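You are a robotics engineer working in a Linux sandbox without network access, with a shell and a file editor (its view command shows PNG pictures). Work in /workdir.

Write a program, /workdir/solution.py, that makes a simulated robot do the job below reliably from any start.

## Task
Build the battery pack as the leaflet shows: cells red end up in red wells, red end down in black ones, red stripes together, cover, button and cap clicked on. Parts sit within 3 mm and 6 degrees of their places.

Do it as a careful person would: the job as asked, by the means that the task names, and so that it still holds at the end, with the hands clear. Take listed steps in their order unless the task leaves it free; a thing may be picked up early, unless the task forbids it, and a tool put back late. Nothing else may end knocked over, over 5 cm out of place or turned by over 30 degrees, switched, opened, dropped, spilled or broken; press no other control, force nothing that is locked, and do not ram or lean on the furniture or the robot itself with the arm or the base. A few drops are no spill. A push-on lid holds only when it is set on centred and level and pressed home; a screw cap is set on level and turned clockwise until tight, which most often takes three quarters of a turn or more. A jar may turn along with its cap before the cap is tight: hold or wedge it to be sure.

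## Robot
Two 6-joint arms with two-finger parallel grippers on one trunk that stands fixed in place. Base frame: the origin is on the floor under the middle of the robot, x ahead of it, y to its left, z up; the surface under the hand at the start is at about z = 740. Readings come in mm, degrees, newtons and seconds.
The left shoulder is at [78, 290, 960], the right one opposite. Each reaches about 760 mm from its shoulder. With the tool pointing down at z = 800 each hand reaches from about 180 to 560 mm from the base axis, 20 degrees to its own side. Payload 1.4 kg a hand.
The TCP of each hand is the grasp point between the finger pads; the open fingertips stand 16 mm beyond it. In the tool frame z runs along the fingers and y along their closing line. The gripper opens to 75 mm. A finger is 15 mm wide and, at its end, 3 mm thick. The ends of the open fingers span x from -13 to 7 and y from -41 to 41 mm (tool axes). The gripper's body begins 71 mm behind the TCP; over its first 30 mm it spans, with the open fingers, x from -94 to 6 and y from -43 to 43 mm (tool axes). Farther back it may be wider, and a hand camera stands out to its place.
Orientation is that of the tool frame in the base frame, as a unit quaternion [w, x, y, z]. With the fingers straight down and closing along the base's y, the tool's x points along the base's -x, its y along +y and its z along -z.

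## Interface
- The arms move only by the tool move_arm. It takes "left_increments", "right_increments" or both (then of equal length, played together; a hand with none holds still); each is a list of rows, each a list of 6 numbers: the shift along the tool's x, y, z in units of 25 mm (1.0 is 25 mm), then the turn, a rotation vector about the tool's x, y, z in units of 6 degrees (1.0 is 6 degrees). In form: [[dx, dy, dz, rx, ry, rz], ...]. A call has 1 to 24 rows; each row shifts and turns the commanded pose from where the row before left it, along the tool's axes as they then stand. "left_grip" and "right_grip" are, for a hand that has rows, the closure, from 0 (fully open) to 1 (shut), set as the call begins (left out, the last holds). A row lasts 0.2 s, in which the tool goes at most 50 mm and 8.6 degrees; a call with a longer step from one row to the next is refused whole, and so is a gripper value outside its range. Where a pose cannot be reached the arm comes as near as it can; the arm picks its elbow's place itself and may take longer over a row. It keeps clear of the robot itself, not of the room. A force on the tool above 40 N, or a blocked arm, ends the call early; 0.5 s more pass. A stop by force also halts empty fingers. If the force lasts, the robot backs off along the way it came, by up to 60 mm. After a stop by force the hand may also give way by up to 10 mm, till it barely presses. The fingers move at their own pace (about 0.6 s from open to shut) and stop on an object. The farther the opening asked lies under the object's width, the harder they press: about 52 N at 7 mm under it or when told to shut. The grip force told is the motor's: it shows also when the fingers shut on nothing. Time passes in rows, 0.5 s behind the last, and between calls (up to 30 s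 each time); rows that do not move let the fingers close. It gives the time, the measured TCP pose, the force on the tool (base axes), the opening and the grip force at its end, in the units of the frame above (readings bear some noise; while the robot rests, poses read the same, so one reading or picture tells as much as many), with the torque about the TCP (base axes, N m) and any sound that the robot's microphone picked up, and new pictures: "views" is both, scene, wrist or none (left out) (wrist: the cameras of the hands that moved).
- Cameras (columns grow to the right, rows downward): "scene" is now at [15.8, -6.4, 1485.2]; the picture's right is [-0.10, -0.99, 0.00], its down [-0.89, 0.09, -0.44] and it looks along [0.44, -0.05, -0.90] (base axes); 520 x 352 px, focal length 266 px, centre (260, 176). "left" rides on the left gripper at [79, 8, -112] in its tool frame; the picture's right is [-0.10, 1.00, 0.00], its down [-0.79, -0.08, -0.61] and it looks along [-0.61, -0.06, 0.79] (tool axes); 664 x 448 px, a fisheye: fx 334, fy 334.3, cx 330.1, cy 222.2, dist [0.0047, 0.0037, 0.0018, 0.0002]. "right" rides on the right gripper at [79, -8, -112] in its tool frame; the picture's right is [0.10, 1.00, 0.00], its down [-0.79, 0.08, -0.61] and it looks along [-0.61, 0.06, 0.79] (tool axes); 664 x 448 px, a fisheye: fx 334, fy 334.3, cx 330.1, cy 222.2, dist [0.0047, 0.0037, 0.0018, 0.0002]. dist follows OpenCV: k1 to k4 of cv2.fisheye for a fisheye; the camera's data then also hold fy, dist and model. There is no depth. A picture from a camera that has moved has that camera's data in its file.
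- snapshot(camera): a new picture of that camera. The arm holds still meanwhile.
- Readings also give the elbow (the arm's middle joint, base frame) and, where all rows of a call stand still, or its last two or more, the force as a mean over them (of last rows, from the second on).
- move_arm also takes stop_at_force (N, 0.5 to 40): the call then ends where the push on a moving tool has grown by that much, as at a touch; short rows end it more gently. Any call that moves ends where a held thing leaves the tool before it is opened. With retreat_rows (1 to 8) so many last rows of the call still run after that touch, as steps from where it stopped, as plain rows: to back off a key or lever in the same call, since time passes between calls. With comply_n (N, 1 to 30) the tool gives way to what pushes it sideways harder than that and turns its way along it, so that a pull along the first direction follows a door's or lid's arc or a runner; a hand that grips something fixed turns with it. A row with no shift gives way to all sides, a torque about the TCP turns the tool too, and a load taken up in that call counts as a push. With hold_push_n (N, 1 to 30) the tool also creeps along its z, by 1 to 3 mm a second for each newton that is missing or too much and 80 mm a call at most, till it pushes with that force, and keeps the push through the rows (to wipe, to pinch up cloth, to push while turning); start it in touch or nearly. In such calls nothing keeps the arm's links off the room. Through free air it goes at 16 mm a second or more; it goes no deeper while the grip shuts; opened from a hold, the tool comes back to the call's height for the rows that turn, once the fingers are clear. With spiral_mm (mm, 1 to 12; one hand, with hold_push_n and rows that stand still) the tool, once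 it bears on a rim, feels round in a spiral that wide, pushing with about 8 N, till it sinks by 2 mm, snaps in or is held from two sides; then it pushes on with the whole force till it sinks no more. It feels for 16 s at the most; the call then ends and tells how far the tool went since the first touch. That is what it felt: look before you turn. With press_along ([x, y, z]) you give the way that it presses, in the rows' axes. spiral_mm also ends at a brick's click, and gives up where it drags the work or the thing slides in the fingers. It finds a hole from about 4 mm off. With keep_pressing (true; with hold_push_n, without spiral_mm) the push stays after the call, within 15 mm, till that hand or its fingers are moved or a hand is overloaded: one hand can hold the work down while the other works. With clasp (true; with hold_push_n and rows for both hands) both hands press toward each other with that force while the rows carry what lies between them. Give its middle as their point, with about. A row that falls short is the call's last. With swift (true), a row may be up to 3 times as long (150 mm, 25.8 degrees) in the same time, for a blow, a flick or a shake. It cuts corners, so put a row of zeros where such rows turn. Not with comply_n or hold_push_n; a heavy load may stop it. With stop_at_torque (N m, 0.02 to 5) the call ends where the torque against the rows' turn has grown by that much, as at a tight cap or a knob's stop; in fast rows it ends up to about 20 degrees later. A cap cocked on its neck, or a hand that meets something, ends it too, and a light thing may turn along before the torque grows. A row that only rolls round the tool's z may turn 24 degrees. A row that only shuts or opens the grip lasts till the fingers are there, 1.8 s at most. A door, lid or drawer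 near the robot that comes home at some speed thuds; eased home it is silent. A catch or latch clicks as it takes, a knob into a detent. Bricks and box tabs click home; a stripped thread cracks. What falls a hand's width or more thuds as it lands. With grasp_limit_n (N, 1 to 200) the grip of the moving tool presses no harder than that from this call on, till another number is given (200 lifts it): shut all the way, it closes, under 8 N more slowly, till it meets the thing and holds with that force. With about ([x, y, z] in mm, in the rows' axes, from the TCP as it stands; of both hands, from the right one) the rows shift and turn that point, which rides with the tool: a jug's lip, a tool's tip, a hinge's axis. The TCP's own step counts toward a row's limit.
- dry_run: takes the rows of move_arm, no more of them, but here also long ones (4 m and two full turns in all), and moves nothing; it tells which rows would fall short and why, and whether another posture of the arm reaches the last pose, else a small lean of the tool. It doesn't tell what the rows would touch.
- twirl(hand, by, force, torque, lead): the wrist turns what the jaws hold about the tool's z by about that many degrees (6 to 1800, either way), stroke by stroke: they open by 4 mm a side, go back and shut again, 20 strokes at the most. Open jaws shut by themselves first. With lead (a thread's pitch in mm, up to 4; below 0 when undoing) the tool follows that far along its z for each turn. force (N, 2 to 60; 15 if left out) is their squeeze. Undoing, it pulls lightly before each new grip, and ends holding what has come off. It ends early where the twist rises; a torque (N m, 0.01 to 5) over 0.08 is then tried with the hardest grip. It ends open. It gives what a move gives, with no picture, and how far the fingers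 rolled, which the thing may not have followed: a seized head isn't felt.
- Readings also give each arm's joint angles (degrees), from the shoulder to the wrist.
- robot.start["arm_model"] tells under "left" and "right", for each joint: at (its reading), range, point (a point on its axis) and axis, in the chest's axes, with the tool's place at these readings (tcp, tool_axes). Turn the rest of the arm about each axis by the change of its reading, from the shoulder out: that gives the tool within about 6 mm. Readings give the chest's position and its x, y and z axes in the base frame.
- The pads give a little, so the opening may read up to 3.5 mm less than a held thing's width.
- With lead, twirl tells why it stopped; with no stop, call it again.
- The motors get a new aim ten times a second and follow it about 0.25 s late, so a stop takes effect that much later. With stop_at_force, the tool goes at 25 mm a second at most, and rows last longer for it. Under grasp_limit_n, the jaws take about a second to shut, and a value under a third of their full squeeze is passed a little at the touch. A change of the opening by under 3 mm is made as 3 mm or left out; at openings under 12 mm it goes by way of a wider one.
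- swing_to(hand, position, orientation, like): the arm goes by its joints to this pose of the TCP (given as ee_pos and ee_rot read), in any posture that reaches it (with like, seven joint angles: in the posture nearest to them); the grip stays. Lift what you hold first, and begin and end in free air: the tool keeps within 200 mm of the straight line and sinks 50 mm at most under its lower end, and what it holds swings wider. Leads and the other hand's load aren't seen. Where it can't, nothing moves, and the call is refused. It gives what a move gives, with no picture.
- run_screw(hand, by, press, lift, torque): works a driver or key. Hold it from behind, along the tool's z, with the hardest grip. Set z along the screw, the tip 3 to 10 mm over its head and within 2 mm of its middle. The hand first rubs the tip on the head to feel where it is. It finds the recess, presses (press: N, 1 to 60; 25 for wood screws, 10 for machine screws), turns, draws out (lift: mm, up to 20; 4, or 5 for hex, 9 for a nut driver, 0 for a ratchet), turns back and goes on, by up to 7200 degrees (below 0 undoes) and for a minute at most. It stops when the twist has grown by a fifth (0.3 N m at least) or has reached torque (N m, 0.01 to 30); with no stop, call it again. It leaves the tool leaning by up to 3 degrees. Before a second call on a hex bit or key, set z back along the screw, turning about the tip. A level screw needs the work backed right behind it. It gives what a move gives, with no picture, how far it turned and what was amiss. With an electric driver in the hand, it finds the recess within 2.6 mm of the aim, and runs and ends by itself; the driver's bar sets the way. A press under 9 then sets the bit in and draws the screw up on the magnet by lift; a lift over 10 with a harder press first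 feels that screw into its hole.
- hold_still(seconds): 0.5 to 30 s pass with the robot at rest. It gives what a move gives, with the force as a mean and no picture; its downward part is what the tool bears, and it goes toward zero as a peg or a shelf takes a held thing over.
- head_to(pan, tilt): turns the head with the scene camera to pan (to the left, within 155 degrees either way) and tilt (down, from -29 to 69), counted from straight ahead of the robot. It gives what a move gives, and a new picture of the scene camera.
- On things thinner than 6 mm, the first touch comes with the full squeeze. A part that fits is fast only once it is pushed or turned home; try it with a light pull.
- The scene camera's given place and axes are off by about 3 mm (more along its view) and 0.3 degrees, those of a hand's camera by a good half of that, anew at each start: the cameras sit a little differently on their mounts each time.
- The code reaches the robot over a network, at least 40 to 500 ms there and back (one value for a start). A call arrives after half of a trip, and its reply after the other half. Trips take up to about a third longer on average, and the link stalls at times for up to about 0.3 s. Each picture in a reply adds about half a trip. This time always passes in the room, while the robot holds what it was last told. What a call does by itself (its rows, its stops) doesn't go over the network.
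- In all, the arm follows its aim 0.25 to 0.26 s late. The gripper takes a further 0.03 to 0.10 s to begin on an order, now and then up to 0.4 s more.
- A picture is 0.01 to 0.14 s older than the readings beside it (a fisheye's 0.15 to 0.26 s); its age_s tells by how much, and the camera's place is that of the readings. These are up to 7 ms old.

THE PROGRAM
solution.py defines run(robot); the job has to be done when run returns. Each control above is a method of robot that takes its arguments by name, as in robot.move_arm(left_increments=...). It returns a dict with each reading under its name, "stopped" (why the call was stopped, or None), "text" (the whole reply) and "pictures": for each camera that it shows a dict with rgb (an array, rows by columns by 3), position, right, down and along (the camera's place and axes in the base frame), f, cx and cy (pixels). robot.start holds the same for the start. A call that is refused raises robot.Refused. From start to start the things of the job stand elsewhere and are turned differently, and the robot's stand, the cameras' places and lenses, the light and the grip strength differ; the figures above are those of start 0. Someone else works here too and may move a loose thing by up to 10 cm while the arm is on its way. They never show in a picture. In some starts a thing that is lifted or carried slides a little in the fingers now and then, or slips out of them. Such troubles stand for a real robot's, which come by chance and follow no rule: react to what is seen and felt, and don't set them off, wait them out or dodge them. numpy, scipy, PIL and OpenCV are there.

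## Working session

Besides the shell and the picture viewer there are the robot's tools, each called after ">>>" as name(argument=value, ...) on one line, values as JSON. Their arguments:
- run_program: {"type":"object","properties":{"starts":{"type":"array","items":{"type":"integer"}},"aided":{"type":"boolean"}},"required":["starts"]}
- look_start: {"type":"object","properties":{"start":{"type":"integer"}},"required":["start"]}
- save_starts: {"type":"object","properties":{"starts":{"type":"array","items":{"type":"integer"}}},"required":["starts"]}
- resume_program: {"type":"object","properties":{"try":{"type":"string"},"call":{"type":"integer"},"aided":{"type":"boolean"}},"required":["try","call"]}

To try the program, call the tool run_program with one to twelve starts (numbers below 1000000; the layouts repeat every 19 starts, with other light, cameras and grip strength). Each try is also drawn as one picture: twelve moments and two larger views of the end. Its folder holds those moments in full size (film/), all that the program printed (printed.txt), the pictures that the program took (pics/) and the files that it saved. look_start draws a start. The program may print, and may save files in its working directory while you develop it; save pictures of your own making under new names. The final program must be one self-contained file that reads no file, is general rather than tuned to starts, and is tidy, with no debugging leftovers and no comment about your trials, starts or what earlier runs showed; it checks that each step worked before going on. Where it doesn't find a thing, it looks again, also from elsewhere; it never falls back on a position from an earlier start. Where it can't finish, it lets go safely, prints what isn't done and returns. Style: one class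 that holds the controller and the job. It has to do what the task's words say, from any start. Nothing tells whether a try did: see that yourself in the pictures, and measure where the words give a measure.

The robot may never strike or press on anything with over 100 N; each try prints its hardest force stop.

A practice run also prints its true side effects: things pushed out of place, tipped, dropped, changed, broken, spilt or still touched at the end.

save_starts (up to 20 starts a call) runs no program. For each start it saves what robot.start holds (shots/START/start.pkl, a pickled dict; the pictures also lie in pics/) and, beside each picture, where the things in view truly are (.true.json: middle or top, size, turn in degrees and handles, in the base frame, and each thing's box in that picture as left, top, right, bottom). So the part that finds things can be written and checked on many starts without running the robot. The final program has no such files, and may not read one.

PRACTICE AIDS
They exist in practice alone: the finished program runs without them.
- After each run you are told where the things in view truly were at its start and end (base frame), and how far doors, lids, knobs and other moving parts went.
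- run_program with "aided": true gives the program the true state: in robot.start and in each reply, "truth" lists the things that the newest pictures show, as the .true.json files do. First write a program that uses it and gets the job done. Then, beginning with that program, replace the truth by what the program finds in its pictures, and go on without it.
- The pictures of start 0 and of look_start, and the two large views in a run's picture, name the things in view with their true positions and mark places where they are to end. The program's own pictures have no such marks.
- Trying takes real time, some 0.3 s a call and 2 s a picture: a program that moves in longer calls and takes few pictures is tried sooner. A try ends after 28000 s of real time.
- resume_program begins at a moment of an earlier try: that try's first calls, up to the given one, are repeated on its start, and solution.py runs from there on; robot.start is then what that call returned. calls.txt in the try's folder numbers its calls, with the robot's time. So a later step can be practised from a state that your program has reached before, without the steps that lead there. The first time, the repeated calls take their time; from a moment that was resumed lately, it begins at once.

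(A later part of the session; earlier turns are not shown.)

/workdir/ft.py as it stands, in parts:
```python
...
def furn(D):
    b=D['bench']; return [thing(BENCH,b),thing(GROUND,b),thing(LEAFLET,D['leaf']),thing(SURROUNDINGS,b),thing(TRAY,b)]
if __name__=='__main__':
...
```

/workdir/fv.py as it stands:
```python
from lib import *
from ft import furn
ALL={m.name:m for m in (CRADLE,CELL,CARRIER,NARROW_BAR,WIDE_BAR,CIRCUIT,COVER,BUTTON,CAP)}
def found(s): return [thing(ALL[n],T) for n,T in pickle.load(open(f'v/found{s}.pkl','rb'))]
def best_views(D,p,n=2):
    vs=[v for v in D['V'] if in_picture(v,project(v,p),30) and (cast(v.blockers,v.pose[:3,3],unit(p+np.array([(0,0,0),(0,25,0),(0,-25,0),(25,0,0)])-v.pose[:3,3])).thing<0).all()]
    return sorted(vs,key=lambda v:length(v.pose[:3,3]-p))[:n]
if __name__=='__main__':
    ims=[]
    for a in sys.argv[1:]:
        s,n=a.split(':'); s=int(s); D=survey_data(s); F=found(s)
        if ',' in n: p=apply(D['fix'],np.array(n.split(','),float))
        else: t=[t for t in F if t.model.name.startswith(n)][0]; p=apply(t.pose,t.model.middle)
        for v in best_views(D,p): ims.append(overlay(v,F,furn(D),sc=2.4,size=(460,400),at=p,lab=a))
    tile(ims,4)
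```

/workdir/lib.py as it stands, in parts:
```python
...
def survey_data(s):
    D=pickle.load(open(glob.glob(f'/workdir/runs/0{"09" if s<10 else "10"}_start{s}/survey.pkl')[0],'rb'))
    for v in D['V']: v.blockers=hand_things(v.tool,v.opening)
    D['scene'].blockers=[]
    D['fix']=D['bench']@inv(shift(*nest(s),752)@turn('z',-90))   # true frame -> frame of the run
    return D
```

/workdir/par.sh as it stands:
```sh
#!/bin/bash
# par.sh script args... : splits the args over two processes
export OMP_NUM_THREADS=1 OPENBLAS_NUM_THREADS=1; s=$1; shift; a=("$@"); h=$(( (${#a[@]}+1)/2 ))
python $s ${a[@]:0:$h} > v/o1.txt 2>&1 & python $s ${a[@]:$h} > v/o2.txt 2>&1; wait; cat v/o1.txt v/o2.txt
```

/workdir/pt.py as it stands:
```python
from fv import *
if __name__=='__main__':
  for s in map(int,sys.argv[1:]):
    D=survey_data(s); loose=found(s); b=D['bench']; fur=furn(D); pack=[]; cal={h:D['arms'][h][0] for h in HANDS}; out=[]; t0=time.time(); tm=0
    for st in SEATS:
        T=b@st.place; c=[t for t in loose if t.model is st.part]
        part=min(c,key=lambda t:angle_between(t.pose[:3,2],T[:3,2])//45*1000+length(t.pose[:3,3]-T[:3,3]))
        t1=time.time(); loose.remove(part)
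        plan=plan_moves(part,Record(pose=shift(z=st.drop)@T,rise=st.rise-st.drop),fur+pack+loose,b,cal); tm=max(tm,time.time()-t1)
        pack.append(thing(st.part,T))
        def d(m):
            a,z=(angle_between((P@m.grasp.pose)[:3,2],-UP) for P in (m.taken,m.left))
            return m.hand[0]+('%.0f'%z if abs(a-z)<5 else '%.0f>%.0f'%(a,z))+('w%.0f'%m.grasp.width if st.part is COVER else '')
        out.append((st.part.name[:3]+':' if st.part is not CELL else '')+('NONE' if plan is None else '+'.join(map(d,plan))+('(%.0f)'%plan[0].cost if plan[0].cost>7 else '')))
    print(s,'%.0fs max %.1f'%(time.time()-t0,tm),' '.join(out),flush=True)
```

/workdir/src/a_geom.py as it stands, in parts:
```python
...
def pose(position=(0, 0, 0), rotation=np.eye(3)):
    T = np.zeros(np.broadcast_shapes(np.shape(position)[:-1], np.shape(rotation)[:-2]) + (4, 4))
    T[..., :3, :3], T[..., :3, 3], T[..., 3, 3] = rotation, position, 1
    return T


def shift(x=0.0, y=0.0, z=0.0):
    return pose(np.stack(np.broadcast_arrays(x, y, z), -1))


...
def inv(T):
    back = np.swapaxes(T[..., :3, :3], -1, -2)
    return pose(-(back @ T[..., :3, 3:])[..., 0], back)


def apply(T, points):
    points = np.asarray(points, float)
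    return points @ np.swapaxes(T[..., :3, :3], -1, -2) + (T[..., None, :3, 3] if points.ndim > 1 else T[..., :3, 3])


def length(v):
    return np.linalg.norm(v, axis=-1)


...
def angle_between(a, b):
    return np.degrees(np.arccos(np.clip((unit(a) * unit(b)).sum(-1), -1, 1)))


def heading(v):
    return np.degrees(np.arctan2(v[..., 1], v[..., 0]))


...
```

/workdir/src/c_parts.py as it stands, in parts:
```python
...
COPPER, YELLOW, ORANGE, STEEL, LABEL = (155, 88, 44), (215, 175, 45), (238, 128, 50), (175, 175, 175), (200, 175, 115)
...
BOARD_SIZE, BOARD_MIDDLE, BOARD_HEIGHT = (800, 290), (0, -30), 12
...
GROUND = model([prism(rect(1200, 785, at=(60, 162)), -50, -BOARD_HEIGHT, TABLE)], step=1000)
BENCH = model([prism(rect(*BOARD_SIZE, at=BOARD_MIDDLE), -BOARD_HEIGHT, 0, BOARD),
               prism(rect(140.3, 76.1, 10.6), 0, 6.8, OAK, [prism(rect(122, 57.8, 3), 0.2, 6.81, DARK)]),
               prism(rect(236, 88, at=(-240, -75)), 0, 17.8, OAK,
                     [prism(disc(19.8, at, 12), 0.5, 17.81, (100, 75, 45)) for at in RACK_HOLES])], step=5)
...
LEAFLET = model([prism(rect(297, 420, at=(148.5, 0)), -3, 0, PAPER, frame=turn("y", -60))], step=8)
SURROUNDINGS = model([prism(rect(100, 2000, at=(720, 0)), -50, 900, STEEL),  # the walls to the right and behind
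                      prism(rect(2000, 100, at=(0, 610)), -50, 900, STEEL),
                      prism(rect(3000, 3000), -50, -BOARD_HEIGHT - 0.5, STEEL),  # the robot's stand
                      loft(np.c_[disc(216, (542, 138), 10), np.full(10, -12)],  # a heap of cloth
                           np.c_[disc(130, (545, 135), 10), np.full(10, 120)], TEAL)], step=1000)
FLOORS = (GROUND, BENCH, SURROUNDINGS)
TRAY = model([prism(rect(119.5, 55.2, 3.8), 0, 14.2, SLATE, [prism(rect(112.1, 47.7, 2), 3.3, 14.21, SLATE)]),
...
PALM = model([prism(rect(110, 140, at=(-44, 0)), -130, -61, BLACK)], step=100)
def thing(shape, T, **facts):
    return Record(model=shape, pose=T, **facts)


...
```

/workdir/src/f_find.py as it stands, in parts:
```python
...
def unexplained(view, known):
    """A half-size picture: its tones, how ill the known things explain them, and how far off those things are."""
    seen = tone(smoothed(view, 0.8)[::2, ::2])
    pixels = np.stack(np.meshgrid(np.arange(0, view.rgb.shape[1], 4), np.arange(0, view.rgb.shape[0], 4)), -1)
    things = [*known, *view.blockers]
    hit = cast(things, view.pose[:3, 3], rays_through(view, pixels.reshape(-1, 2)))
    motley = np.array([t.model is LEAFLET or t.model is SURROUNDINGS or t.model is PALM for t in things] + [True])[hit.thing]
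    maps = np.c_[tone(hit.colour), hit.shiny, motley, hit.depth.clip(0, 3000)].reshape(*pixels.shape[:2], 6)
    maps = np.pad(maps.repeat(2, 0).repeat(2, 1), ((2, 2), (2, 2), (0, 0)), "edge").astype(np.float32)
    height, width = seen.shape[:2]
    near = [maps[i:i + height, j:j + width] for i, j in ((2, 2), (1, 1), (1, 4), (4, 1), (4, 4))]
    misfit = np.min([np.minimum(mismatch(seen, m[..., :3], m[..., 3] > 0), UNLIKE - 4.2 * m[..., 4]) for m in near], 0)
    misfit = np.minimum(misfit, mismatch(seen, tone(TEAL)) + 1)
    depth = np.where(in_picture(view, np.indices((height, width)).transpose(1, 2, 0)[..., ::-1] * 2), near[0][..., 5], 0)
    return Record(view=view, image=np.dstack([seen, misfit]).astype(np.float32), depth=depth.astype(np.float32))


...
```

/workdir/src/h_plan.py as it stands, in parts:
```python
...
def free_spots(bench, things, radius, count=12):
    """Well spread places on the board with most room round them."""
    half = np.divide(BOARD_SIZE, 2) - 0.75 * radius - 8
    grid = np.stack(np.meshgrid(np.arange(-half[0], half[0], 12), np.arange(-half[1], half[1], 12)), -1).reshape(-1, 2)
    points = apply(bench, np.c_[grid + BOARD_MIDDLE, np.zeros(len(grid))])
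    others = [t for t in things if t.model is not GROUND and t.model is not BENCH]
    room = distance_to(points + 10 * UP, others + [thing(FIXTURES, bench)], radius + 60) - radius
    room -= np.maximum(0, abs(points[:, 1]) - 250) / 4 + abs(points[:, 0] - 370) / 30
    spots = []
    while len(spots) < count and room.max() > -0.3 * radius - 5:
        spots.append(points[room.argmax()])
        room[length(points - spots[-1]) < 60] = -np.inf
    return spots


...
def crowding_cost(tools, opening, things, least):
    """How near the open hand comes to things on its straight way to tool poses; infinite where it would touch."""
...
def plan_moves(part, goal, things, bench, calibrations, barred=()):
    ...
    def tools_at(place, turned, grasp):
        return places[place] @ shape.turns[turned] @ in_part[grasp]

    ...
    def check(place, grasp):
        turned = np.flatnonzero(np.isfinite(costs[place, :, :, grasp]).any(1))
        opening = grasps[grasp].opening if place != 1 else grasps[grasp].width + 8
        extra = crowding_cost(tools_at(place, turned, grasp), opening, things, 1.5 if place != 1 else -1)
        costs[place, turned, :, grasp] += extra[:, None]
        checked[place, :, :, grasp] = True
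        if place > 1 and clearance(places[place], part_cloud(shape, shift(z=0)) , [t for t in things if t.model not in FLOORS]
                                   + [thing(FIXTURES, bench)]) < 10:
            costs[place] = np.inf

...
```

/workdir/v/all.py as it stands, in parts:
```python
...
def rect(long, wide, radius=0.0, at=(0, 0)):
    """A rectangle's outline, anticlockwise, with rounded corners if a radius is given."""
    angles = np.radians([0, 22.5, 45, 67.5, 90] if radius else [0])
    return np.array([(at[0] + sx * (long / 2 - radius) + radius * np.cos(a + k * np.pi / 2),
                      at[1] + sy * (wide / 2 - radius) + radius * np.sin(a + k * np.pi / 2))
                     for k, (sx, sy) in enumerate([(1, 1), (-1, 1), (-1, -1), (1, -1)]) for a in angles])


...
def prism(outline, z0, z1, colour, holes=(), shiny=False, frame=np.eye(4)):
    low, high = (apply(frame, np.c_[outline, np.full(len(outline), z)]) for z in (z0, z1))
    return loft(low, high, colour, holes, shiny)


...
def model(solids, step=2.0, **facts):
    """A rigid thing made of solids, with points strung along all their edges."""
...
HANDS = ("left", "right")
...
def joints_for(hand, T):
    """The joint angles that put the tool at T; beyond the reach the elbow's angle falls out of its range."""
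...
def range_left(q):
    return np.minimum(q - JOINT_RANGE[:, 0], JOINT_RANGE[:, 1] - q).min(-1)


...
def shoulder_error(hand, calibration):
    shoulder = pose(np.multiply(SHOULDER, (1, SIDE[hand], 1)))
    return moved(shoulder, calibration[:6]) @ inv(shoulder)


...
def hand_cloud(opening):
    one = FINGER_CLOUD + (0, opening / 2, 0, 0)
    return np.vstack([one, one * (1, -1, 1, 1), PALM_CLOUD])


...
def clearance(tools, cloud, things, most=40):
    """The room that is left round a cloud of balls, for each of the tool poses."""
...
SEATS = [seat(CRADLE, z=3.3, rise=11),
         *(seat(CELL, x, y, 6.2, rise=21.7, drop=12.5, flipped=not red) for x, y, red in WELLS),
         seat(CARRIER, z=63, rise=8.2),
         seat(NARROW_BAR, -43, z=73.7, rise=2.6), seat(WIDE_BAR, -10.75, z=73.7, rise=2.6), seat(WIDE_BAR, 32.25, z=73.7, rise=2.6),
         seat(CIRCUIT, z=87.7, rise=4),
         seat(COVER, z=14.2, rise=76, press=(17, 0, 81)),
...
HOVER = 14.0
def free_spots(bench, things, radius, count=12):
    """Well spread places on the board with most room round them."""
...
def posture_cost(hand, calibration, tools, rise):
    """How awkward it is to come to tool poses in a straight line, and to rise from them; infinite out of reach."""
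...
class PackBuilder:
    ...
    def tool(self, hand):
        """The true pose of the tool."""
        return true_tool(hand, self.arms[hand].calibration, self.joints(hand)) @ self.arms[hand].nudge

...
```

```bash
cd /workdir; python - <<'E'
import re
s=open('src/h_plan.py').read()
s=s.replace("""        extra = crowding_cost(tools_at(place, turned, grasp), opening, things, 1.5 if place != 1 else -1)
        costs[place, turned, :, grasp] += extra[:, None]
""","""        if len(turned):
            extra = crowding_cost(tools_at(place, turned, grasp), opening, things, 1.5 if place != 1 else -1)
            costs[place, turned, :, grasp] += extra[:, None]
""")
open('src/h_plan.py','w').write(s)
E
./par.sh pt.py $(seq 0 18); ls start0/pics
```

```text
0 2s max 0.2 cra:l15 l15 l15 l15 l15 l15 l15 r30 l15 l15 l15 con:r35(10) nar:r0 wid:r15(8) wid:r0(8) cir:r0 cov:r0w57 but:r0 cap:r0
1 1s max 0.2 cra:l16>0 l0 l0 l0 l15 l15 l15 l15 l15 l15 l15 con:NONE nar:r15 wid:r15 wid:r15(7) cir:l15 cov:NONE but:r15 cap:r15
2 3s max 0.6 cra:l15 l15 l15 l15 l30 l30 l15 l15 l15 l15 l15 con:NONE nar:r15+l15(17) wid:r30+l15(18) wid:r0+l30(17) cir:l15 cov:NONE but:r35(7) cap:r45(8)
3 1s max 0.2 cra:l15 l15 l15 l15 l15 l15 l15 l15 l15 l15 l15 con:NONE nar:r15(9) wid:r15(7) wid:r15 cir:l15 cov:NONE but:r45(8) cap:r15
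4 2s max 0.4 cra:l15 l15 l15 l15 l15 l15 l15 r30 l15 l15 l15 con:r0 nar:r0(10) wid:r15(7) wid:r0(7) cir:r0 cov:r0w57 but:r15 cap:r0
5 2s max 0.8 cra:l15 l15 l15 l15 l15 l15 l15 l15 l15 l15 l15 con:NONE nar:r0+l15(17) wid:l30(8) wid:r30(9) cir:l15 cov:NONE but:r35 cap:r30
6 2s max 0.1 cra:l0 l15 l0 l15 l15 l15 l15 l15 l15 l15 l15 con:r35(12) nar:NONE wid:NONE wid:r43>30(9) cir:l15 cov:NONE but:l30 cap:l30
7 2s max 0.3 cra:l0 l15 l15 l15 l15 l15 l15 l15 r30 l15 l35+r35>55(29) con:NONE nar:NONE wid:r15(8) wid:r30(12) cir:l15 cov:r15w57 but:r15 cap:r15
8 2s max 0.2 cra:l0 l0 l0 l0 l0 l0 l15 l15 l15 l15 l15 con:NONE nar:r15(7) wid:r15(8) wid:r15 cir:l0 cov:NONE but:r15 cap:r15
9 1s max 0.1 cra:NONE r30 r30 l45 r30 l45 l30 l30 l30 l30 l45 con:r30 nar:r30(17) wid:r15(9) wid:r30(9) cir:r30 cov:NONE but:r30 cap:r30
10 2s max 0.7 cra:l0 l0 l0 l0 l0 l0 l15 l15 l15 l15 l15 con:r15(8) nar:r30(13) wid:r16>45+r30(19) wid:r15(7) cir:l0 cov:r15w57 but:l15 cap:r30
11 1s max 0.1 cra:l15 l30 r15 l30 l30 r30 l15 l30 l30 l30 r35>55(7) con:r15 nar:r15(7) wid:r30(9) wid:r22>15(7) cir:r15 cov:NONE but:r15 cap:r15
12 2s max 0.2 cra:l14>0 l0 l0 l0 l0 l0 l15 l15 l15 l15 l15 con:NONE nar:r30(8) wid:r30(8) wid:r15 cir:l0 cov:r15w57 but:r15 cap:r19>30
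13 1s max 0.2 cra:r15 l15 l0 l15 l15 l15 l15 l15 l15 l15 l15 con:r15 nar:l15(8) wid:r15(7) wid:r30(8) cir:l15 cov:NONE but:r15 cap:r15
14 2s max 0.4 cra:NONE l15 l15 l15 l15 l30 l15 l15 l15 l30 l30 con:NONE nar:l30(9) wid:l30(8) wid:r15+l15(17) cir:l15 cov:NONE but:r0+l15(13) cap:l15
15 2s max 0.5 cra:l0 l15 l0 l0 l15 l15 l15 l15 l15 l15 l15 con:NONE nar:r30(9) wid:r0+l15(17) wid:r30(10) cir:l0 cov:NONE but:r30 cap:r30
16 2s max 0.8 cra:l0 l0 l0 l0 l0 l0 l15 l15 l15 l15 l15 con:l15 nar:l0(7) wid:r15+l0(16) wid:r45>30(9) cir:l0 cov:NONE but:l15 cap:l30
17 1s max 0.2 cra:l15 l15 l15 l15 r15 l30 l15 r30 l15 l30 l30 con:r15 nar:r15(7) wid:r15(7) wid:r0(7) cir:r15 cov:NONE but:r15 cap:r15
18 2s max 0.9 cra:l0 l0 l0 l0 l0 l0 l15 l15 l15 l15 NONE con:l15 nar:l15(7) wid:l30(8) wid:r30(9) cir:l0 cov:NONE but:r30 cap:r15+l15(10)
000_left.json
000_left.png
000_right.json
000_right.png
000_scene.json
000_scene.png
```

View /workdir/start0/pics/000_scene.png

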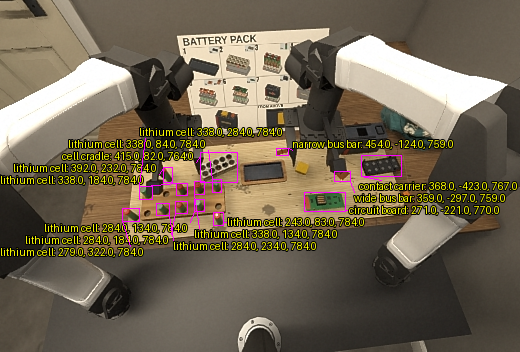

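```bash
cd /workdir; cat > pd.py <<'E'
from fv import *
s=int(sys.argv[1]); name=sys.argv[2]
D=survey_data(s); loose=found(s); b=D['bench']; fur=furn(D); pack=[]; cal={h:D['arms'][h][0] for h in HANDS}
for st in SEATS:
    T=b@st.place; c=[t for t in loose if t.model is st.part]
    part=min(c,key=lambda t:angle_between(t.pose[:3,2],T[:3,2])//45*1000+length(t.pose[:3,3]-T[:3,3])); loose.remove(part)
    if st.part.name.startswith(name): break
    pack.append(thing(st.part,T))
things=fur+pack+loose; shape=part.model
print('part',part.pose[:3,3],heading(part.pose[:3,0]),part.pose[:3,2], 'bench',apply(inv(b),part.pose[:3,3]))
print('spots',np.array(free_spots(b,things,np.hypot(*shape.high[:2]))))
for nm,P,rise in (('take',part.pose,25),('seat',shift(z=st.drop)@T,st.rise-st.drop+HOVER)):
  for h in HANDS:
    out=[]
    for i,g in enumerate(shape.grasps):
        tools=P@shape.turns@g.pose
        pc=posture_cost(h,cal[h],tools,np.full(len(tools),rise)); cc=crowding_cost(tools,g.opening if nm=='take' else g.width+8,things,1.5 if nm=='take' else -1)
        if np.isfinite(pc).any(): k=pc.argmin(); out.append(f'{i}:{pc[k]:.1f}/{cc[k]:.1f}')
    print(nm,h,' '.join(out))
E
python pd.py 1 con; python pd.py 1 cov; python pd.py 9 cra
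```

```text
part [ 467.2 -211.5  750.8] 18.426129003939923 [-0.  0.  1.] bench [253.   80.3   0. ]
spots []
take left 
take right 0:0.0/inf 2:0.0/inf 4:0.0/4.3 6:0.0/1.5 14:0.0/inf 16:0.0/7.7 18:0.0/1.7 20:0.1/1.0 28:0.0/inf 30:0.0/2.0 68:0.8/inf 70:0.4/inf 72:0.1/inf 74:0.0/inf
seat left 0:1.1/0.4 1:2.5/0.5 2:0.6/0.4 3:2.2/0.5 4:0.3/0.4 5:2.7/0.4 6:0.4/0.5 14:1.0/0.4 15:3.4/0.7 16:0.6/0.4 17:3.0/0.5 18:0.3/0.4 20:0.5/0.5 28:0.6/0.4 29:2.2/0.5 30:0.4/0.5 68:2.2/0.4 69:2.7/0.4 70:1.9/0.4 71:2.4/0.4 72:1.3/0.4 73:1.9/0.4 74:0.9/0.4 75:1.6/0.4
seat right 9:0.2/0.4 11:0.4/0.4 13:0.7/0.4 23:0.2/0.4 25:0.4/0.4 27:0.8/0.4 33:0.4/0.4 35:0.6/0.4 37:0.9/0.4 39:1.2/0.4 41:1.4/0.3
part [ 458.1 -356.5  779.7] 175.69876292222986 [ 0.1  1.  -0. ] bench [398.   70.6  28.9]
spots []
take left 6:2.0/inf 8:1.2/inf 10:0.8/inf 11:0.8/inf 12:0.8/inf 13:0.7/inf 22:1.3/inf 24:0.8/inf 26:0.9/inf 27:0.7/inf 32:4.3/inf 34:1.8/inf 36:1.2/inf 37:1.8/inf 38:0.9/inf 39:0.8/inf 40:0.8/inf 41:0.8/inf 44:2.0/inf 46:0.8/inf 47:0.9/inf 48:0.9/inf 49:0.8/inf 50:0.9/inf 51:0.9/inf 52:1.1/inf 53:1.0/inf 55:1.0/inf
take right 94:1.8/0.1 96:0.7/inf 97:1.5/0.1 98:1.1/inf 102:1.5/inf 103:1.5/inf
seat left 0:1.1/0.5 1:2.6/0.7 2:0.6/0.5 3:2.3/0.7 4:0.4/0.5 5:2.7/0.5 6:1.5/0.5 14:1.2/0.5 15:2.2/0.6 16:0.7/0.5 17:1.8/0.6 18:0.4/0.5 19:1.9/0.5 20:0.9/0.5 28:1.0/0.5 30:0.6/0.5 32:0.4/0.5 42:0.6/0.5 43:2.3/0.7 44:1.3/0.5 82:2.1/inf 83:2.8/inf 84:1.8/0.5 85:2.4/0.5 86:1.3/0.5 87:2.0/0.5 88:0.9/0.5 89:1.6/0.5 108:0.7/inf 110:0.4/inf 112:0.2/inf
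seat right 9:0.6/0.5 11:0.4/0.5 13:0.7/0.5 25:0.4/0.5 27:0.7/0.5 37:0.4/0.5 39:0.4/0.5 41:0.8/0.5 47:0.4/0.5 49:0.6/0.5 51:0.8/0.5 53:1.2/0.5 55:1.4/0.7 108:1.4/inf 110:0.9/inf 112:0.5/inf
part [644.3 185.4 755.4] -91.1804351428385 [-0.  0.  1.] bench [-244.   104.     0.3]
spots []
take left 94:3.5/inf 96:3.1/inf 98:4.9/inf 99:4.6/inf 106:4.7/inf 107:3.9/inf 109:3.3/inf 111:3.7/inf 118:3.5/inf 120:3.1/inf 122:4.9/inf 123:4.6/inf 130:4.7/inf 131:3.9/inf 133:3.3/inf 135:3.7/inf
take right 94:1.5/inf 96:0.8/inf 97:0.8/inf 98:0.8/inf 99:0.8/inf 100:1.8/inf 101:0.9/inf 103:1.0/inf 118:1.5/inf 120:0.8/inf 121:0.8/inf 122:0.8/inf 123:0.8/inf 124:1.8/inf 125:0.9/inf 127:1.0/inf
seat left 0:0.9/7.0 13:0.9/7.0 14:1.0/inf 16:2.1/2.3 27:0.9/7.6 28:0.9/7.6 39:2.1/2.3 41:1.0/inf 49:0.7/inf 51:1.1/inf 53:1.5/inf 55:1.7/inf 57:3.4/inf 80:3.4/inf 82:1.7/inf 84:1.5/inf 86:1.1/inf 88:0.7/inf 92:3.0/inf 105:4.4/inf 116:3.0/inf 129:4.4/inf
seat right 0:1.2/3.2 1:2.0/2.9 2:0.8/2.3 3:1.6/2.2 5:1.5/2.3 8:1.5/2.3 10:1.6/2.2 11:0.8/2.3 12:2.0/2.9 13:1.2/3.2 14:1.3/6.1 15:1.9/2.9 16:0.8/2.3 17:1.4/2.2 19:1.3/2.3 21:2.4/2.3 22:1.8/2.3 24:1.8/2.2 25:0.8/2.3 26:2.2/2.9 27:1.2/3.2 28:1.2/3.2 29:2.2/2.9 30:0.8/2.3 31:1.8/2.2 33:1.8/2.3 34:2.4/2.3 36:1.3/2.3 38:1.4/2.2 39:0.8/2.3 40:1.9/2.9 41:1.3/6.1 42:0.8/4.4 43:1.6/4.2 46:1.6/4.2 47:0.8/4.4 48:1.4/4.3 49:1.0/4.6 50:1.8/inf 51:1.4/inf 52:2.2/inf 53:1.9/inf 54:2.5/inf 55:2.2/inf 82:2.2/inf 83:2.5/inf 84:1.9/inf 85:2.2/inf 86:1.4/inf 87:1.8/inf 88:1.0/4.6 89:1.4/4.3 90:4.8/inf 91:5.2/inf 114:4.8/inf 115:5.2/inf
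```

```bash
cd /workdir; python - <<'E'
s=open('src/c_parts.py').read()
s=s.replace("""                      prism(rect(3000, 3000), -50, -BOARD_HEIGHT - 0.5, STEEL),  # the robot's stand
""","")
s=s.replace("FLOORS = (GROUND, BENCH, SURROUNDINGS)","""STAND = model([prism(rect(3000, 3000), -50, -BOARD_HEIGHT - 0.5, STEEL)], step=1000)
FLOORS = (GROUND, BENCH, STAND)""")
open('src/c_parts.py','w').write(s)
s=open('src/f_find.py').read()
s=s.replace("t.model is LEAFLET or t.model is SURROUNDINGS or t.model is PALM for t in things","t.model in (LEAFLET, SURROUNDINGS, STAND, PALM) for t in things")
open('src/f_find.py','w').write(s)
s=open('src/h_plan.py').read()
s=s.replace("others = [t for t in things if t.model is not GROUND and t.model is not BENCH]","others = [t for t in things if t.model not in FLOORS]")
open('src/h_plan.py','w').write(s)
s=open('ft.py').read()
s=s.replace("thing(SURROUNDINGS,b),","thing(SURROUNDINGS,b),thing(STAND,b),")
open('ft.py','w').write(s)
E
./par.sh pt.py $(seq 0 18)
```

```text
0 3s max 0.3 cra:l15 l15 l15 l15 l15 l15 l15 r30 l15 l15 l15 con:r35(10) nar:r0 wid:r15(8) wid:r0(8) cir:r0 cov:r0w57 but:r0 cap:r0
1 4s max 1.3 cra:l16>0 l0 l0 l0 l15 l15 l15 l15 l15 l15 l15 con:r0+l15(12) nar:r15 wid:r15 wid:r15(7) cir:l15 cov:r30>60w34+r15w57(15) but:r15 cap:r15
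2 3s max 0.6 cra:l15 l15 l15 l15 l30 l30 l15 l15 l15 l15 l15 con:NONE nar:r15+l15(17) wid:r30+l15(18) wid:r0+l30(17) cir:l15 cov:NONE but:r35(7) cap:r45(8)
3 3s max 1.0 cra:l15 l15 l15 l15 l15 l15 l15 l15 l15 l15 l15 con:r15+l15(12) nar:r15(9) wid:r15(7) wid:r15 cir:l15 cov:r45w34+r15w57(13) but:r45(8) cap:r15
4 3s max 0.4 cra:l15 l15 l15 l15 l15 l15 l15 r30 l15 l15 l15 con:r0 nar:r0(10) wid:r15(7) wid:r0(7) cir:r0 cov:r0w57 but:r15 cap:r0
5 3s max 0.6 cra:l15 l15 l15 l15 l15 l15 l15 l15 l15 l15 l15 con:r0+l15(13) nar:r0+l0(17) wid:l30(8) wid:r30(9) cir:l15 cov:r30>60w34+l0w57(14) but:r35(7) cap:r30
6 2s max 0.3 cra:l0 l15 l0 l15 l15 l15 l15 l15 l15 l15 l15 con:r35(12) nar:NONE wid:NONE wid:r43>30(9) cir:l15 cov:r45w34+l15w57(11) but:l30 cap:l30
7 3s max 1.1 cra:l0 l15 l15 l15 l15 l15 l15 l15 r30 l15 l35+r35>55(27) con:r0+r15(14) nar:NONE wid:r15(8) wid:r30(12) cir:l15 cov:r15w57 but:r15 cap:r15
8 3s max 1.0 cra:l0 l0 l0 l0 l0 l0 l15 l15 l15 l15 l15 con:r11>0+l0(12) nar:r15(7) wid:r15(8) wid:r15 cir:l0 cov:NONE but:r15 cap:r15
9 1s max 0.3 cra:NONE r30 r30 l45 r30 l45 l30 l30 l30 l30 l45 con:r30 nar:r30(17) wid:r15(9) wid:r30(9) cir:r30 cov:r30>60w34+r30w57(17) but:r30 cap:r30
10 3s max 0.9 cra:l0 l0 l0 l0 l0 l0 l15 l15 l15 l15 l15 con:r15(8) nar:r30(13) wid:r16>45+r15(18) wid:r15(7) cir:l0 cov:r15w57 but:l15 cap:r30
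11 2s max 0.4 cra:l15 l30 r15 l30 l30 r30 l15 l30 l30 l30 r35>55(7) con:r15 nar:r15(7) wid:r30(9) wid:r22>15(7) cir:r15 cov:r45w34+r15w57(14) but:r15 cap:r15
12 3s max 0.9 cra:l14>0 l0 l0 l0 l0 l0 l15 l15 l15 l15 l15 con:r0+l0(12) nar:r30(8) wid:r30(8) wid:r15 cir:l0 cov:r15w57 but:r15 cap:r19>30
13 3s max 1.0 cra:r15 l15 l0 l15 l15 l15 l15 l15 l15 l15 l15 con:r15 nar:l15(8) wid:r15(7) wid:r30(8) cir:l15 cov:r30w2+l45w34+l15w57(23) but:r15 cap:r15
14 2s max 0.4 cra:NONE l15 l15 l15 l15 l30 l15 l15 l15 l30 l30 con:NONE nar:l30(9) wid:l30(8) wid:r15+l15(17) cir:l15 cov:r45>90w2+l60>30w57(19) but:r15+l15(14) cap:l15
15 4s max 1.5 cra:l0 l15 l0 l0 l15 l15 l15 l15 l15 l15 l15 con:r15+l0(16) nar:r30(9) wid:r0+l0(16) wid:r30(10) cir:l0 cov:r45w34+r30w57(14) but:r30 cap:r30
16 3s max 0.8 cra:l0 l0 l0 l0 l0 l0 l15 l15 l15 l15 l15 con:l15 nar:l0(7) wid:r0+l0(16) wid:r45>30(9) cir:l0 cov:r40>45w34+l0w57(13) but:l15 cap:l30
17 2s max 0.3 cra:l15 l15 l15 l15 r15 l30 l15 r30 l15 l30 l30 con:r15 nar:r15(7) wid:r15(7) wid:r0(7) cir:r15 cov:r39>45w34+r15w57(12) but:r15 cap:r15
18 3s max 0.7 cra:l0 l0 l0 l0 l0 l0 l15 l15 l15 l15 NONE con:l15 nar:l15(7) wid:l30(8) wid:r30(9) cir:l0 cov:NONE but:r30 cap:r15+l15(10)
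```

```bash
cd /workdir; for a in "2 con" "14 con" "14 cra" "6 nar" "7 nar" "8 cov" "18 cov" "2 cov"; do echo "== $a"; python pd.py $a | grep -v '^ \[' | cut -c1-330; done
```

```text
== 2 con
part [620.2  17.5 750.8] 78.35593781683059 [-0. -0.  1.] bench [73.2 84.   0.3]
spots [[ 414.8   65.1  750.5]
take left 
take right 66:2.2/inf 68:1.3/inf 70:1.2/inf 72:1.9/inf
seat left 0:1.4/0.4 1:1.9/0.5 2:0.8/0.4 3:1.4/0.5 4:0.6/0.4 5:1.3/0.4 7:1.6/0.5 14:1.3/0.4 15:2.0/0.7 16:0.8/0.4 17:1.6/0.5 18:1.1/0.4 19:1.5/0.5 21:2.1/0.4 28:0.8/0.4 29:1.4/0.5 31:1.6/0.5 68:2.4/0.4 69:2.4/0.4 70:2.1/0.4 71:2.1/0.4 72:1.5/0.4 73:1.7/0.4 74:1.1/0.4 75:1.4/0.4
seat right 27:2.2/0.4 37:1.0/0.4 39:1.3/0.4 41:1.5/0.3 43:2.5/inf
== 14 con
part [593.8 -21.  753.1] -90.40971825116405 [0. 0. 1.] bench [165.2  64.9   0.3]
spots [[ 408.4  119.7  752.7]
take left 66:4.1/inf 68:2.6/inf
take right 
seat left 0:1.5/0.4 1:1.6/0.5 2:0.9/0.4 3:1.1/0.5 4:1.0/0.4 5:1.0/0.4 7:1.6/0.5 14:1.4/0.4 15:1.6/0.7 16:0.9/0.4 17:1.2/0.5 18:1.2/0.4 19:1.0/0.5 21:2.1/0.4 28:0.9/0.4 29:1.1/0.5 31:1.6/0.5 68:3.3/0.4 69:3.4/0.4 70:2.5/0.4 71:2.3/0.4 72:1.7/0.4 73:1.6/0.4 74:1.3/0.4 75:1.2/0.4
seat right 39:1.4/0.4 41:1.5/0.3 43:2.5/inf
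== 14 cra
part [623.8 251.7 752.9] 76.0156552504852 [-0.  0.  1.] bench [-107.7   93.2    0.1]
spots [[ 408.6  119.6  752.7]
take left 91:3.2/inf 98:3.3/inf 100:3.8/inf 102:4.7/inf 103:4.2/inf 110:4.1/inf 111:4.2/inf 113:2.9/inf 115:3.2/inf 122:3.3/inf 124:3.8/inf 126:4.7/inf 127:4.2/inf 134:4.1/inf 135:4.2/inf 137:2.9/inf
take right 96:1.0/inf 98:0.8/inf 100:1.0/inf 101:1.3/inf 120:1.0/inf 122:0.8/inf 124:1.0/inf 125:1.3/inf
seat left 0:1.4/7.9 1:1.6/inf 2:0.9/7.3 3:1.1/inf 4:0.6/2.4 5:0.9/2.3 6:1.0/2.3 7:1.0/2.3 8:0.9/2.3 9:0.6/2.4 10:1.1/inf 11:0.9/7.3 12:1.6/inf 13:1.4/7.9 14:1.5/inf 15:1.5/inf 16:0.9/2.3 17:1.1/inf 18:0.6/2.4 19:0.9/2.3 20:0.8/2.3 21:0.9/2.3 22:1.0/2.3 23:0.5/2.4 24:1.2/2.2 25:0.8/2.3 26:1.6/inf 27:1.4/7.3 28:1.4/7.3 29:1.6/inf 
seat right 53:1.3/inf 55:1.5/inf 57:2.4/inf 80:2.4/inf 82:1.5/inf 84:1.3/inf 92:2.3/inf 93:2.4/inf 95:2.0/inf 102:2.5/inf 104:3.6/inf 105:3.2/inf 116:2.3/inf 117:2.4/inf 119:2.0/inf 126:2.5/inf 128:3.6/inf 129:3.2/inf
== 6 nar
part [493.7  -5.2 761. ] -55.58368364472974 [-0. -0.  1.] bench [102.3   7.    0.8]
spots [[ 359.1  138.6  760.2]
take left 0:0.1/inf 2:0.1/inf 4:0.0/inf 9:0.0/inf 11:0.1/inf 13:0.1/inf
take right 
seat left 0:1.4/inf 1:1.8/7.5 2:0.8/5.7 3:1.3/5.4 4:0.5/5.8 5:1.2/5.6 6:0.4/5.7 7:0.4/5.7 8:1.2/5.6 9:0.5/5.8 10:1.3/5.4 11:0.8/5.7 12:1.8/7.5 13:1.4/inf
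seat right 0:0.8/inf 13:0.8/inf
== 7 nar
part [ 447.  -107.7  751.1] 1.6369029917095155 [-0. -0.  1.] bench [101.    8.6   0.2]
spots [[ 310.6   34.7  751. ]
take left 0:0.9/inf 2:0.5/inf 11:0.5/inf 13:0.9/inf
take right 0:0.3/inf 2:0.1/inf 4:0.1/inf 6:0.1/inf 7:0.1/inf 9:0.1/inf 11:0.1/inf 13:0.3/inf
seat left 0:1.0/inf 1:3.5/7.5 2:0.6/5.7 4:0.3/5.8 6:0.8/5.7 7:0.8/5.7 9:0.3/5.8 11:0.6/5.7 12:3.5/7.5 13:1.0/inf
seat right 0:0.9/inf 2:0.5/5.7 4:1.1/5.8 9:1.1/5.8 11:0.5/5.7 13:0.9/inf
== 8 cov
part [ 553.  -272.5  774.8] -161.75031399884836 [-0.3  1.   0. ] bench [317.9 166.2  23.2]
spots [[ 426.  -164.2  751.6]
take left 2:2.9/inf 4:1.9/inf 6:1.3/inf 7:1.5/inf 8:0.9/inf 9:1.0/inf 10:0.7/inf 11:0.9/inf 12:1.0/inf 13:1.1/inf 18:1.9/inf 20:1.2/inf 22:0.8/inf 23:1.0/inf 24:0.7/inf 25:0.8/inf 26:1.0/inf 27:1.0/inf 30:2.7/inf 32:1.9/inf 34:1.4/inf 35:1.4/inf 36:1.0/inf 37:1.1/inf 38:0.8/inf 39:1.0/inf 40:1.1/inf 41:1.2/inf 42:3.0/inf 44:1.2/
take right 10:4.1/inf 11:3.8/inf 13:2.8/inf 24:3.5/inf 25:3.6/inf 27:2.5/inf 39:3.9/inf 41:3.5/inf 46:4.1/inf 47:3.7/inf 49:3.3/inf 58:4.1/inf 60:3.7/inf
seat left 0:1.1/0.5 1:3.1/0.7 2:0.6/0.5 3:2.9/0.7 4:0.3/0.5 6:0.5/0.5 14:1.2/0.5 15:2.3/0.6 16:0.7/0.5 17:2.0/0.6 18:0.4/0.5 19:2.4/0.5 20:0.4/0.5 28:1.0/0.5 30:0.6/0.5 32:0.3/0.5 34:0.7/0.5 42:0.6/0.5 43:3.0/0.7 44:0.4/0.5 82:2.1/inf 83:2.9/inf 84:1.8/0.5 85:2.5/0.5 86:1.3/0.5 87:2.1/0.5 88:0.9/0.5 89:1.7/0.5 108:0.8/inf 110:0.
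seat right 9:0.4/0.5 11:0.4/0.5 13:0.8/0.5 23:0.9/0.5 25:0.4/0.5 27:0.7/0.5 37:0.3/0.5 39:0.5/0.5 41:0.8/0.5 47:0.4/0.5 49:0.6/0.5 51:0.9/0.5 53:1.3/0.5 55:1.4/0.7 108:1.4/inf 110:0.8/inf 112:0.5/inf
== 18 cov
part [ 548.2 -198.6  781.2] -152.59425755694107 [-0.5  0.9 -0. ] bench [342.4 109.3  28.8]
spots [[ 477.3  -54.2  752.4]
take left 0:4.9/inf 2:2.7/inf 4:3.0/inf 5:1.9/inf 7:1.7/inf 10:2.2/inf 12:1.6/inf 16:2.7/inf 18:2.5/inf 19:1.9/inf 21:1.5/inf 23:2.3/inf 24:1.9/inf 26:1.5/inf 28:4.3/inf 30:2.8/inf 31:2.7/inf 33:1.8/inf 35:2.1/inf 38:2.3/inf 40:1.7/inf 42:2.7/inf 45:1.6/inf 46:2.0/inf 48:1.9/inf 50:1.8/inf 52:2.2/inf 53:2.8/inf 55:2.4/inf 88:3.4
take right 11:3.8/inf 25:3.7/inf 39:4.3/inf 47:3.7/inf
seat left 0:1.5/0.5 1:1.7/0.7 2:0.9/0.5 3:1.2/0.7 4:0.6/0.5 5:1.0/0.5 6:0.7/0.5 7:1.2/0.5 9:2.4/0.5 14:1.6/0.5 15:1.6/0.6 16:0.9/0.5 17:1.1/0.6 18:0.6/0.5 19:0.9/0.5 20:0.6/0.5 21:1.0/0.5 22:1.8/0.5 23:1.8/0.5 28:1.4/0.5 29:1.8/1.2 30:0.8/0.5 31:1.3/0.7 32:0.5/0.5 33:1.1/0.5 34:0.8/0.5 35:1.4/0.5 42:0.9/0.5 43:1.2/0.7 44:0.6/0.5
seat right 13:0.6/0.5 27:1.6/0.5 41:0.6/0.5 49:0.6/0.5 51:0.7/0.5 53:1.0/0.5 55:1.1/0.7 57:2.2/inf 108:1.8/inf
== 2 cov
part [ 661.3 -197.8  777.7] 28.100482744192096 [ 0.5 -0.9 -0. ] bench [288.5 125.1  27.1]
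spots [[ 587.  -107.1  750.5]
take left 
take right 70:2.2/inf 71:2.3/inf 72:3.0/inf 73:2.0/inf 75:1.7/inf 77:2.4/inf 80:1.5/inf 82:3.1/inf 83:2.9/inf 84:4.0/inf 85:3.9/inf
seat left 0:1.4/0.5 1:1.9/0.7 2:1.0/0.5 3:1.4/0.7 5:1.3/0.5 14:1.5/0.5 15:1.8/0.6 16:1.0/0.5 17:1.3/0.6 19:1.2/0.5 28:1.3/0.5 29:2.1/1.2 30:1.2/0.5 31:1.6/0.7 33:1.6/0.5 42:1.0/0.5 43:1.5/0.7 82:2.3/inf 83:2.5/inf 84:2.1/0.5 85:2.2/0.5 86:1.5/0.5 87:1.7/0.5 88:1.2/0.5 89:1.4/0.5 108:0.3/inf 110:0.1/inf 112:0.1/inf
seat right 53:1.3/0.5 55:1.4/0.7 57:2.4/inf 108:1.5/inf
```

```bash
cd /workdir; cat >> pd.py <<'E'
if len(sys.argv)>3:
  for h in HANDS:
    for i in range(int(sys.argv[3]),len(shape.grasps)):
        g=shape.grasps[i]; tool=part.pose@g.pose
        if tool[2,2]>-0.2: continue
        q=joints_for(h,inv(shoulder_error(h,cal[h]))@tool)-cal[h][6:12]
        if range_left(q)>-12: print(h,i,g.width,tool[:3,3],tool[:3,2],q,'room',[ (t.model in FLOORS, round(float(clearance(tool,hand_cloud(g.opening),[t],14)),1)) for t in things if clearance(tool,hand_cloud(g.opening),[t],14)<14])
E
for a in "2 cov" "8 cov" "18 cov"; do echo == $a; python pd.py $a 90 | grep -E '^(left|right)' | cut -c1-200; done
```

```text
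== 2 cov
left 97 2 [ 715.5 -172.9  779.5] [ 0.1 -0.5 -0.9] [ 33.7  86.6  13.   56.5  71.6 -21.8] room []
left 99 2 [ 714.7 -172.1  777.1] [ 0.3 -0.6 -0.7] [ 32.3  88.5  13.   40.   65.5 -17.8] room []
left 101 2 [ 713.5 -169.9  776.2] [ 0.3 -0.8 -0.5] [ 30.9  92.1  13.   20.7  60.5 -11.6] room [(True, -14.5), (True, -2.5), (True, -2.0)]
left 103 2 [ 612.  -228.2  791.8] [ 0.1 -0.5 -0.9] [ 42.   85.2  13.   55.6  74.8 -13.9] room []
left 105 2 [ 611.2 -227.4  789.4] [ 0.3 -0.6 -0.7] [ 40.9  87.2  13.   38.6  70.8 -10.4] room []
left 107 2 [ 609.9 -225.2  788.5] [ 0.3 -0.8 -0.5] [39.9 91.1 13.  19.1 67.7 -5.6] room [(True, -2.2), (True, 9.8), (True, 10.3)]
right 96 2 [ 715.5 -172.9  779.5] [ 0.1 -0.5 -0.9] [ 22.1  89.   14.1  81.5 119.5 -96.3] room []
right 97 2 [ 715.5 -172.9  779.5] [ 0.1 -0.5 -0.9] [ 15.5  85.6  14.1  81.5 119.7  76.3] room []
right 98 2 [ 714.7 -172.1  777.1] [ 0.3 -0.6 -0.7] [ 24.7  92.2  14.1  77.9 134.2 -94.4] room [(True, 11.1), (False, 10.7), (False, 8.6)]
right 99 2 [ 714.7 -172.1  777.1] [ 0.3 -0.6 -0.7] [ 19.1  87.   14.1  78.1 134.3  78.1] room []
right 100 2 [ 713.5 -169.9  776.2] [ 0.3 -0.8 -0.5] [ 26.6  95.9  14.1  74.4 149.1 -93. ] room [(True, -16.3), (True, -11.2), (True, -10.7), (False, 13.9), (False, 4.8), (False, -4.4), (False, -10.8),
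right 101 2 [ 713.5 -169.9  776.2] [ 0.3 -0.8 -0.5] [ 22.4  89.3  14.1  74.6 149.1  79.4] room [(True, -14.5), (True, -2.5), (True, -2.0)]
right 102 2 [ 612.  -228.2  791.8] [ 0.1 -0.5 -0.9] [ 20.6  87.2  14.1  82.6 119.6 -98. ] room []
right 103 2 [ 612.  -228.2  791.8] [ 0.1 -0.5 -0.9] [ 12.7  83.2  14.1  82.5 119.7  73.1] room []
right 104 2 [ 611.2 -227.4  789.4] [ 0.3 -0.6 -0.7] [ 23.7  91.1  14.1  78.2 134.3 -95.7] room []
right 105 2 [ 611.2 -227.4  789.4] [ 0.3 -0.6 -0.7] [ 17.   84.8  14.1  78.4 134.2  75.2] room []
right 106 2 [ 609.9 -225.2  788.5] [ 0.3 -0.8 -0.5] [ 26.1  90.8  24.   68.8 149.1 -94. ] room [(True, -10.9), (True, 1.1), (True, 1.6), (False, 3.7), (False, -1.6), (False, -10.2), (False, -1.3), (Fa
right 107 2 [ 609.9 -225.2  788.5] [ 0.3 -0.8 -0.5] [ 21.   86.3  16.7  72.9 149.   76.8] room [(True, -2.2), (True, 9.8), (True, 10.3)]
== 8 cov
left 90 34.5 [ 567.5 -178.5  776.5] [ 0.2 -0.8 -0.5] [ 37.1  91.9  13.8  21.1  56.  -15.6] room [(True, -15.7), (True, -5.4), (False, -0.1), (True, -4.9)]
left 92 34.5 [ 568.5 -181.2  777.8] [ 0.1 -0.7 -0.7] [ 38.8  87.6  13.8  41.1  61.7 -22.2] room [(False, 4.5)]
left 94 34.5 [ 569.3 -182.4  780.6] [ 0.1 -0.5 -0.9] [ 40.6  85.3  13.8  57.7  68.5 -26.3] room []
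right 90 34.5 [ 567.5 -178.5  776.5] [ 0.2 -0.8 -0.5] [ 26.3  89.   14.9  95.5 146.4 101.1] room [(True, -15.7), (True, -5.4), (False, -0.1), (True, -4.9)]
right 91 34.5 [ 567.5 -178.5  776.5] [ 0.2 -0.8 -0.5] [ 31.4  97.   14.9  94.3 144.5 -70.6] room [(True, -16.0), (True, -13.6), (False, -13.4), (True, -13.1)]
right 92 34.5 [ 568.5 -181.2  777.8] [ 0.1 -0.7 -0.7] [ 22.1  85.8  14.9  90.4 132.5  92.1] room [(False, 4.5)]
right 93 34.5 [ 568.5 -181.2  777.8] [ 0.1 -0.7 -0.7] [ 29.   92.3  14.9  89.8 131.  -78.9] room [(True, 10.7), (False, -10.9)]
right 94 34.5 [ 569.3 -182.4  780.6] [ 0.1 -0.5 -0.9] [ 17.5  83.7  14.9  88.7 118.2  86.2] room []
right 95 34.5 [ 569.3 -182.4  780.6] [ 0.1 -0.5 -0.9] [ 25.8  88.2  14.9  88.5 116.9 -84.6] room [(False, 0.6)]
right 96 2 [ 497.2 -287.8  789.4] [-0.3  0.5 -0.8] [-11.6  80.9  30.8  92.6  66.1  54.3] room [(False, -2.9), (False, 8.5)]
right 97 2 [ 497.2 -287.8  789.4] [-0.3  0.5 -0.8] [  -3.4   62.5   56.6   81.6   63.2 -117.3] room [(False, -21.7), (False, 10.9)]
right 102 2 [ 608.6 -251.   776.8] [-0.3  0.5 -0.8] [-5.9 90.1 14.9 96.8 64.  60. ] room []
right 103 2 [ 608.6 -251.   776.8] [-0.3  0.5 -0.8] [   0.9   85.4   14.9   98.1   61.8 -112.6] room []
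== 18 cov
left 90 34.5 [ 547.1 -103.4  784.8] [ 0.4 -0.8 -0.5] [ 34.7  62.1  76.7 -13.5  65.5 -15.6] room [(True, -13.8), (True, -1.8), (True, -1.3)]
left 92 34.5 [ 548.4 -105.9  786.2] [ 0.3 -0.6 -0.7] [ 36.5  69.   51.6  19.7  71.2 -20.1] room []
left 94 34.5 [ 549.  -107.2  789. ] [ 0.2 -0.4 -0.9] [ 38.3  84.3  14.3  55.8  77.4 -22.5] room []
right 90 34.5 [ 547.1 -103.4  784.8] [ 0.4 -0.8 -0.5] [ 34.7  88.4  15.3  92.7 149.3 108.5] room [(True, -13.8), (True, -1.8), (True, -1.3)]
right 91 34.5 [ 547.1 -103.4  784.8] [ 0.4 -0.8 -0.5] [ 39.4  96.7  15.3  91.7 148.  -63. ] room [(True, -16.9), (True, -4.9), (True, -4.4), (False, 3.1), (False, -7.4), (False, -28.6), (False, -32.3)
right 92 34.5 [ 548.4 -105.9  786.2] [ 0.3 -0.6 -0.7] [ 30.6  85.1  15.3  87.2 135.   98.8] room []
right 93 34.5 [ 548.4 -105.9  786.2] [ 0.3 -0.6 -0.7] [ 37.3  92.   15.3  86.7 134.2 -71.9] room [(True, 13.1), (False, 3.3), (False, 11.2), (False, 8.7), (False, 5.6)]
right 94 34.5 [ 549.  -107.2  789. ] [ 0.2 -0.4 -0.9] [ 26.   82.4  16.2  85.1 120.1  92.7] room []
right 95 34.5 [ 549.  -107.2  789. ] [ 0.2 -0.4 -0.9] [ 34.2  87.7  15.3  85.3 119.8 -77.8] room []
right 96 2 [ 494.3 -222.8  789.4] [-0.2  0.4 -0.9] [-3.4 75.6 40.9 84.7 65.1 59.8] room [(False, -16.3)]
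right 97 2 [ 494.3 -222.8  789.4] [-0.2  0.4 -0.9] [   4.6   58.1   64.8   74.4   63.  -111.5] room [(False, -41.8)]
right 99 2 [ 494.8 -223.7  787. ] [-0.3  0.6 -0.7] [   0.    70.9   45.5   93.    51.6 -121.9] room [(False, -65.9)]
right 102 2 [ 599.1 -168.5  789.3] [-0.2  0.4 -0.9] [ 2.4 88.5 15.3 94.7 63.5 66. ] room []
right 103 2 [ 599.1 -168.5  789.3] [-0.2  0.4 -0.9] [   9.2   83.8   15.3   95.8   62.  -106.5] room []
```

```bash
cd /workdir; sed -i "s/if st.part.name.startswith(name): break/if st.part.name.startswith(name) or name.isdigit() and st is SEATS[int(name)]: break/" pd.py; python pd.py 18 10 | grep -v '^ \[' | cut -c1-400; python pd.py 7 10 | grep -v '^ \[' | cut -c1-400; python fv.py 18:cover 8:cover 2:cover 7:narrow
```

```text
part [320.  565.3 748.9] 178.8743818126785 [ 0.  1. -0.] bench [-422.3 -116.2   -3.5]
spots [[ 316.4  117.5  752.4]
take left 8:1.9/inf 10:1.0/inf 16:0.4/inf 18:0.2/inf 19:3.6/inf
take right 
seat left 0:0.2/4.7 1:0.2/4.7 2:0.7/4.6 3:0.0/4.7 4:1.0/2.3 5:0.0/4.7 12:1.5/inf 13:0.0/5.6 14:1.9/inf 15:0.0/7.1
seat right 2:1.7/4.6 4:1.4/4.4 5:0.0/1.3 12:1.9/inf 13:0.0/1.7 14:2.5/inf 15:0.0/2.0
part [349.3 403.4 748. ] 178.95485520553177 [ 0.  1. -0.] bench [-409.9  -90.1   -3. ]
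spots [[ 317.3   40.   751. ]
take left 6:4.6/inf 7:4.6/inf 9:2.5/inf 10:2.6/inf 11:1.8/inf 13:1.3/inf 15:0.6/inf 16:1.5/inf 17:1.4/inf 18:1.0/inf 19:1.1/inf
take right 
seat left 0:1.8/4.7 1:1.8/4.7 2:1.0/2.7 3:0.0/3.4 4:1.2/2.3 5:0.0/2.3 12:1.6/3.5 13:0.0/3.3 14:2.1/4.5 15:0.0/3.4
seat right 0:0.9/4.7 1:0.9/4.7 2:0.9/4.6 3:0.0/2.8 4:1.1/4.4 5:0.0/2.1 12:1.6/inf 13:0.0/3.3 14:2.0/inf 15:0.0/4.3
```

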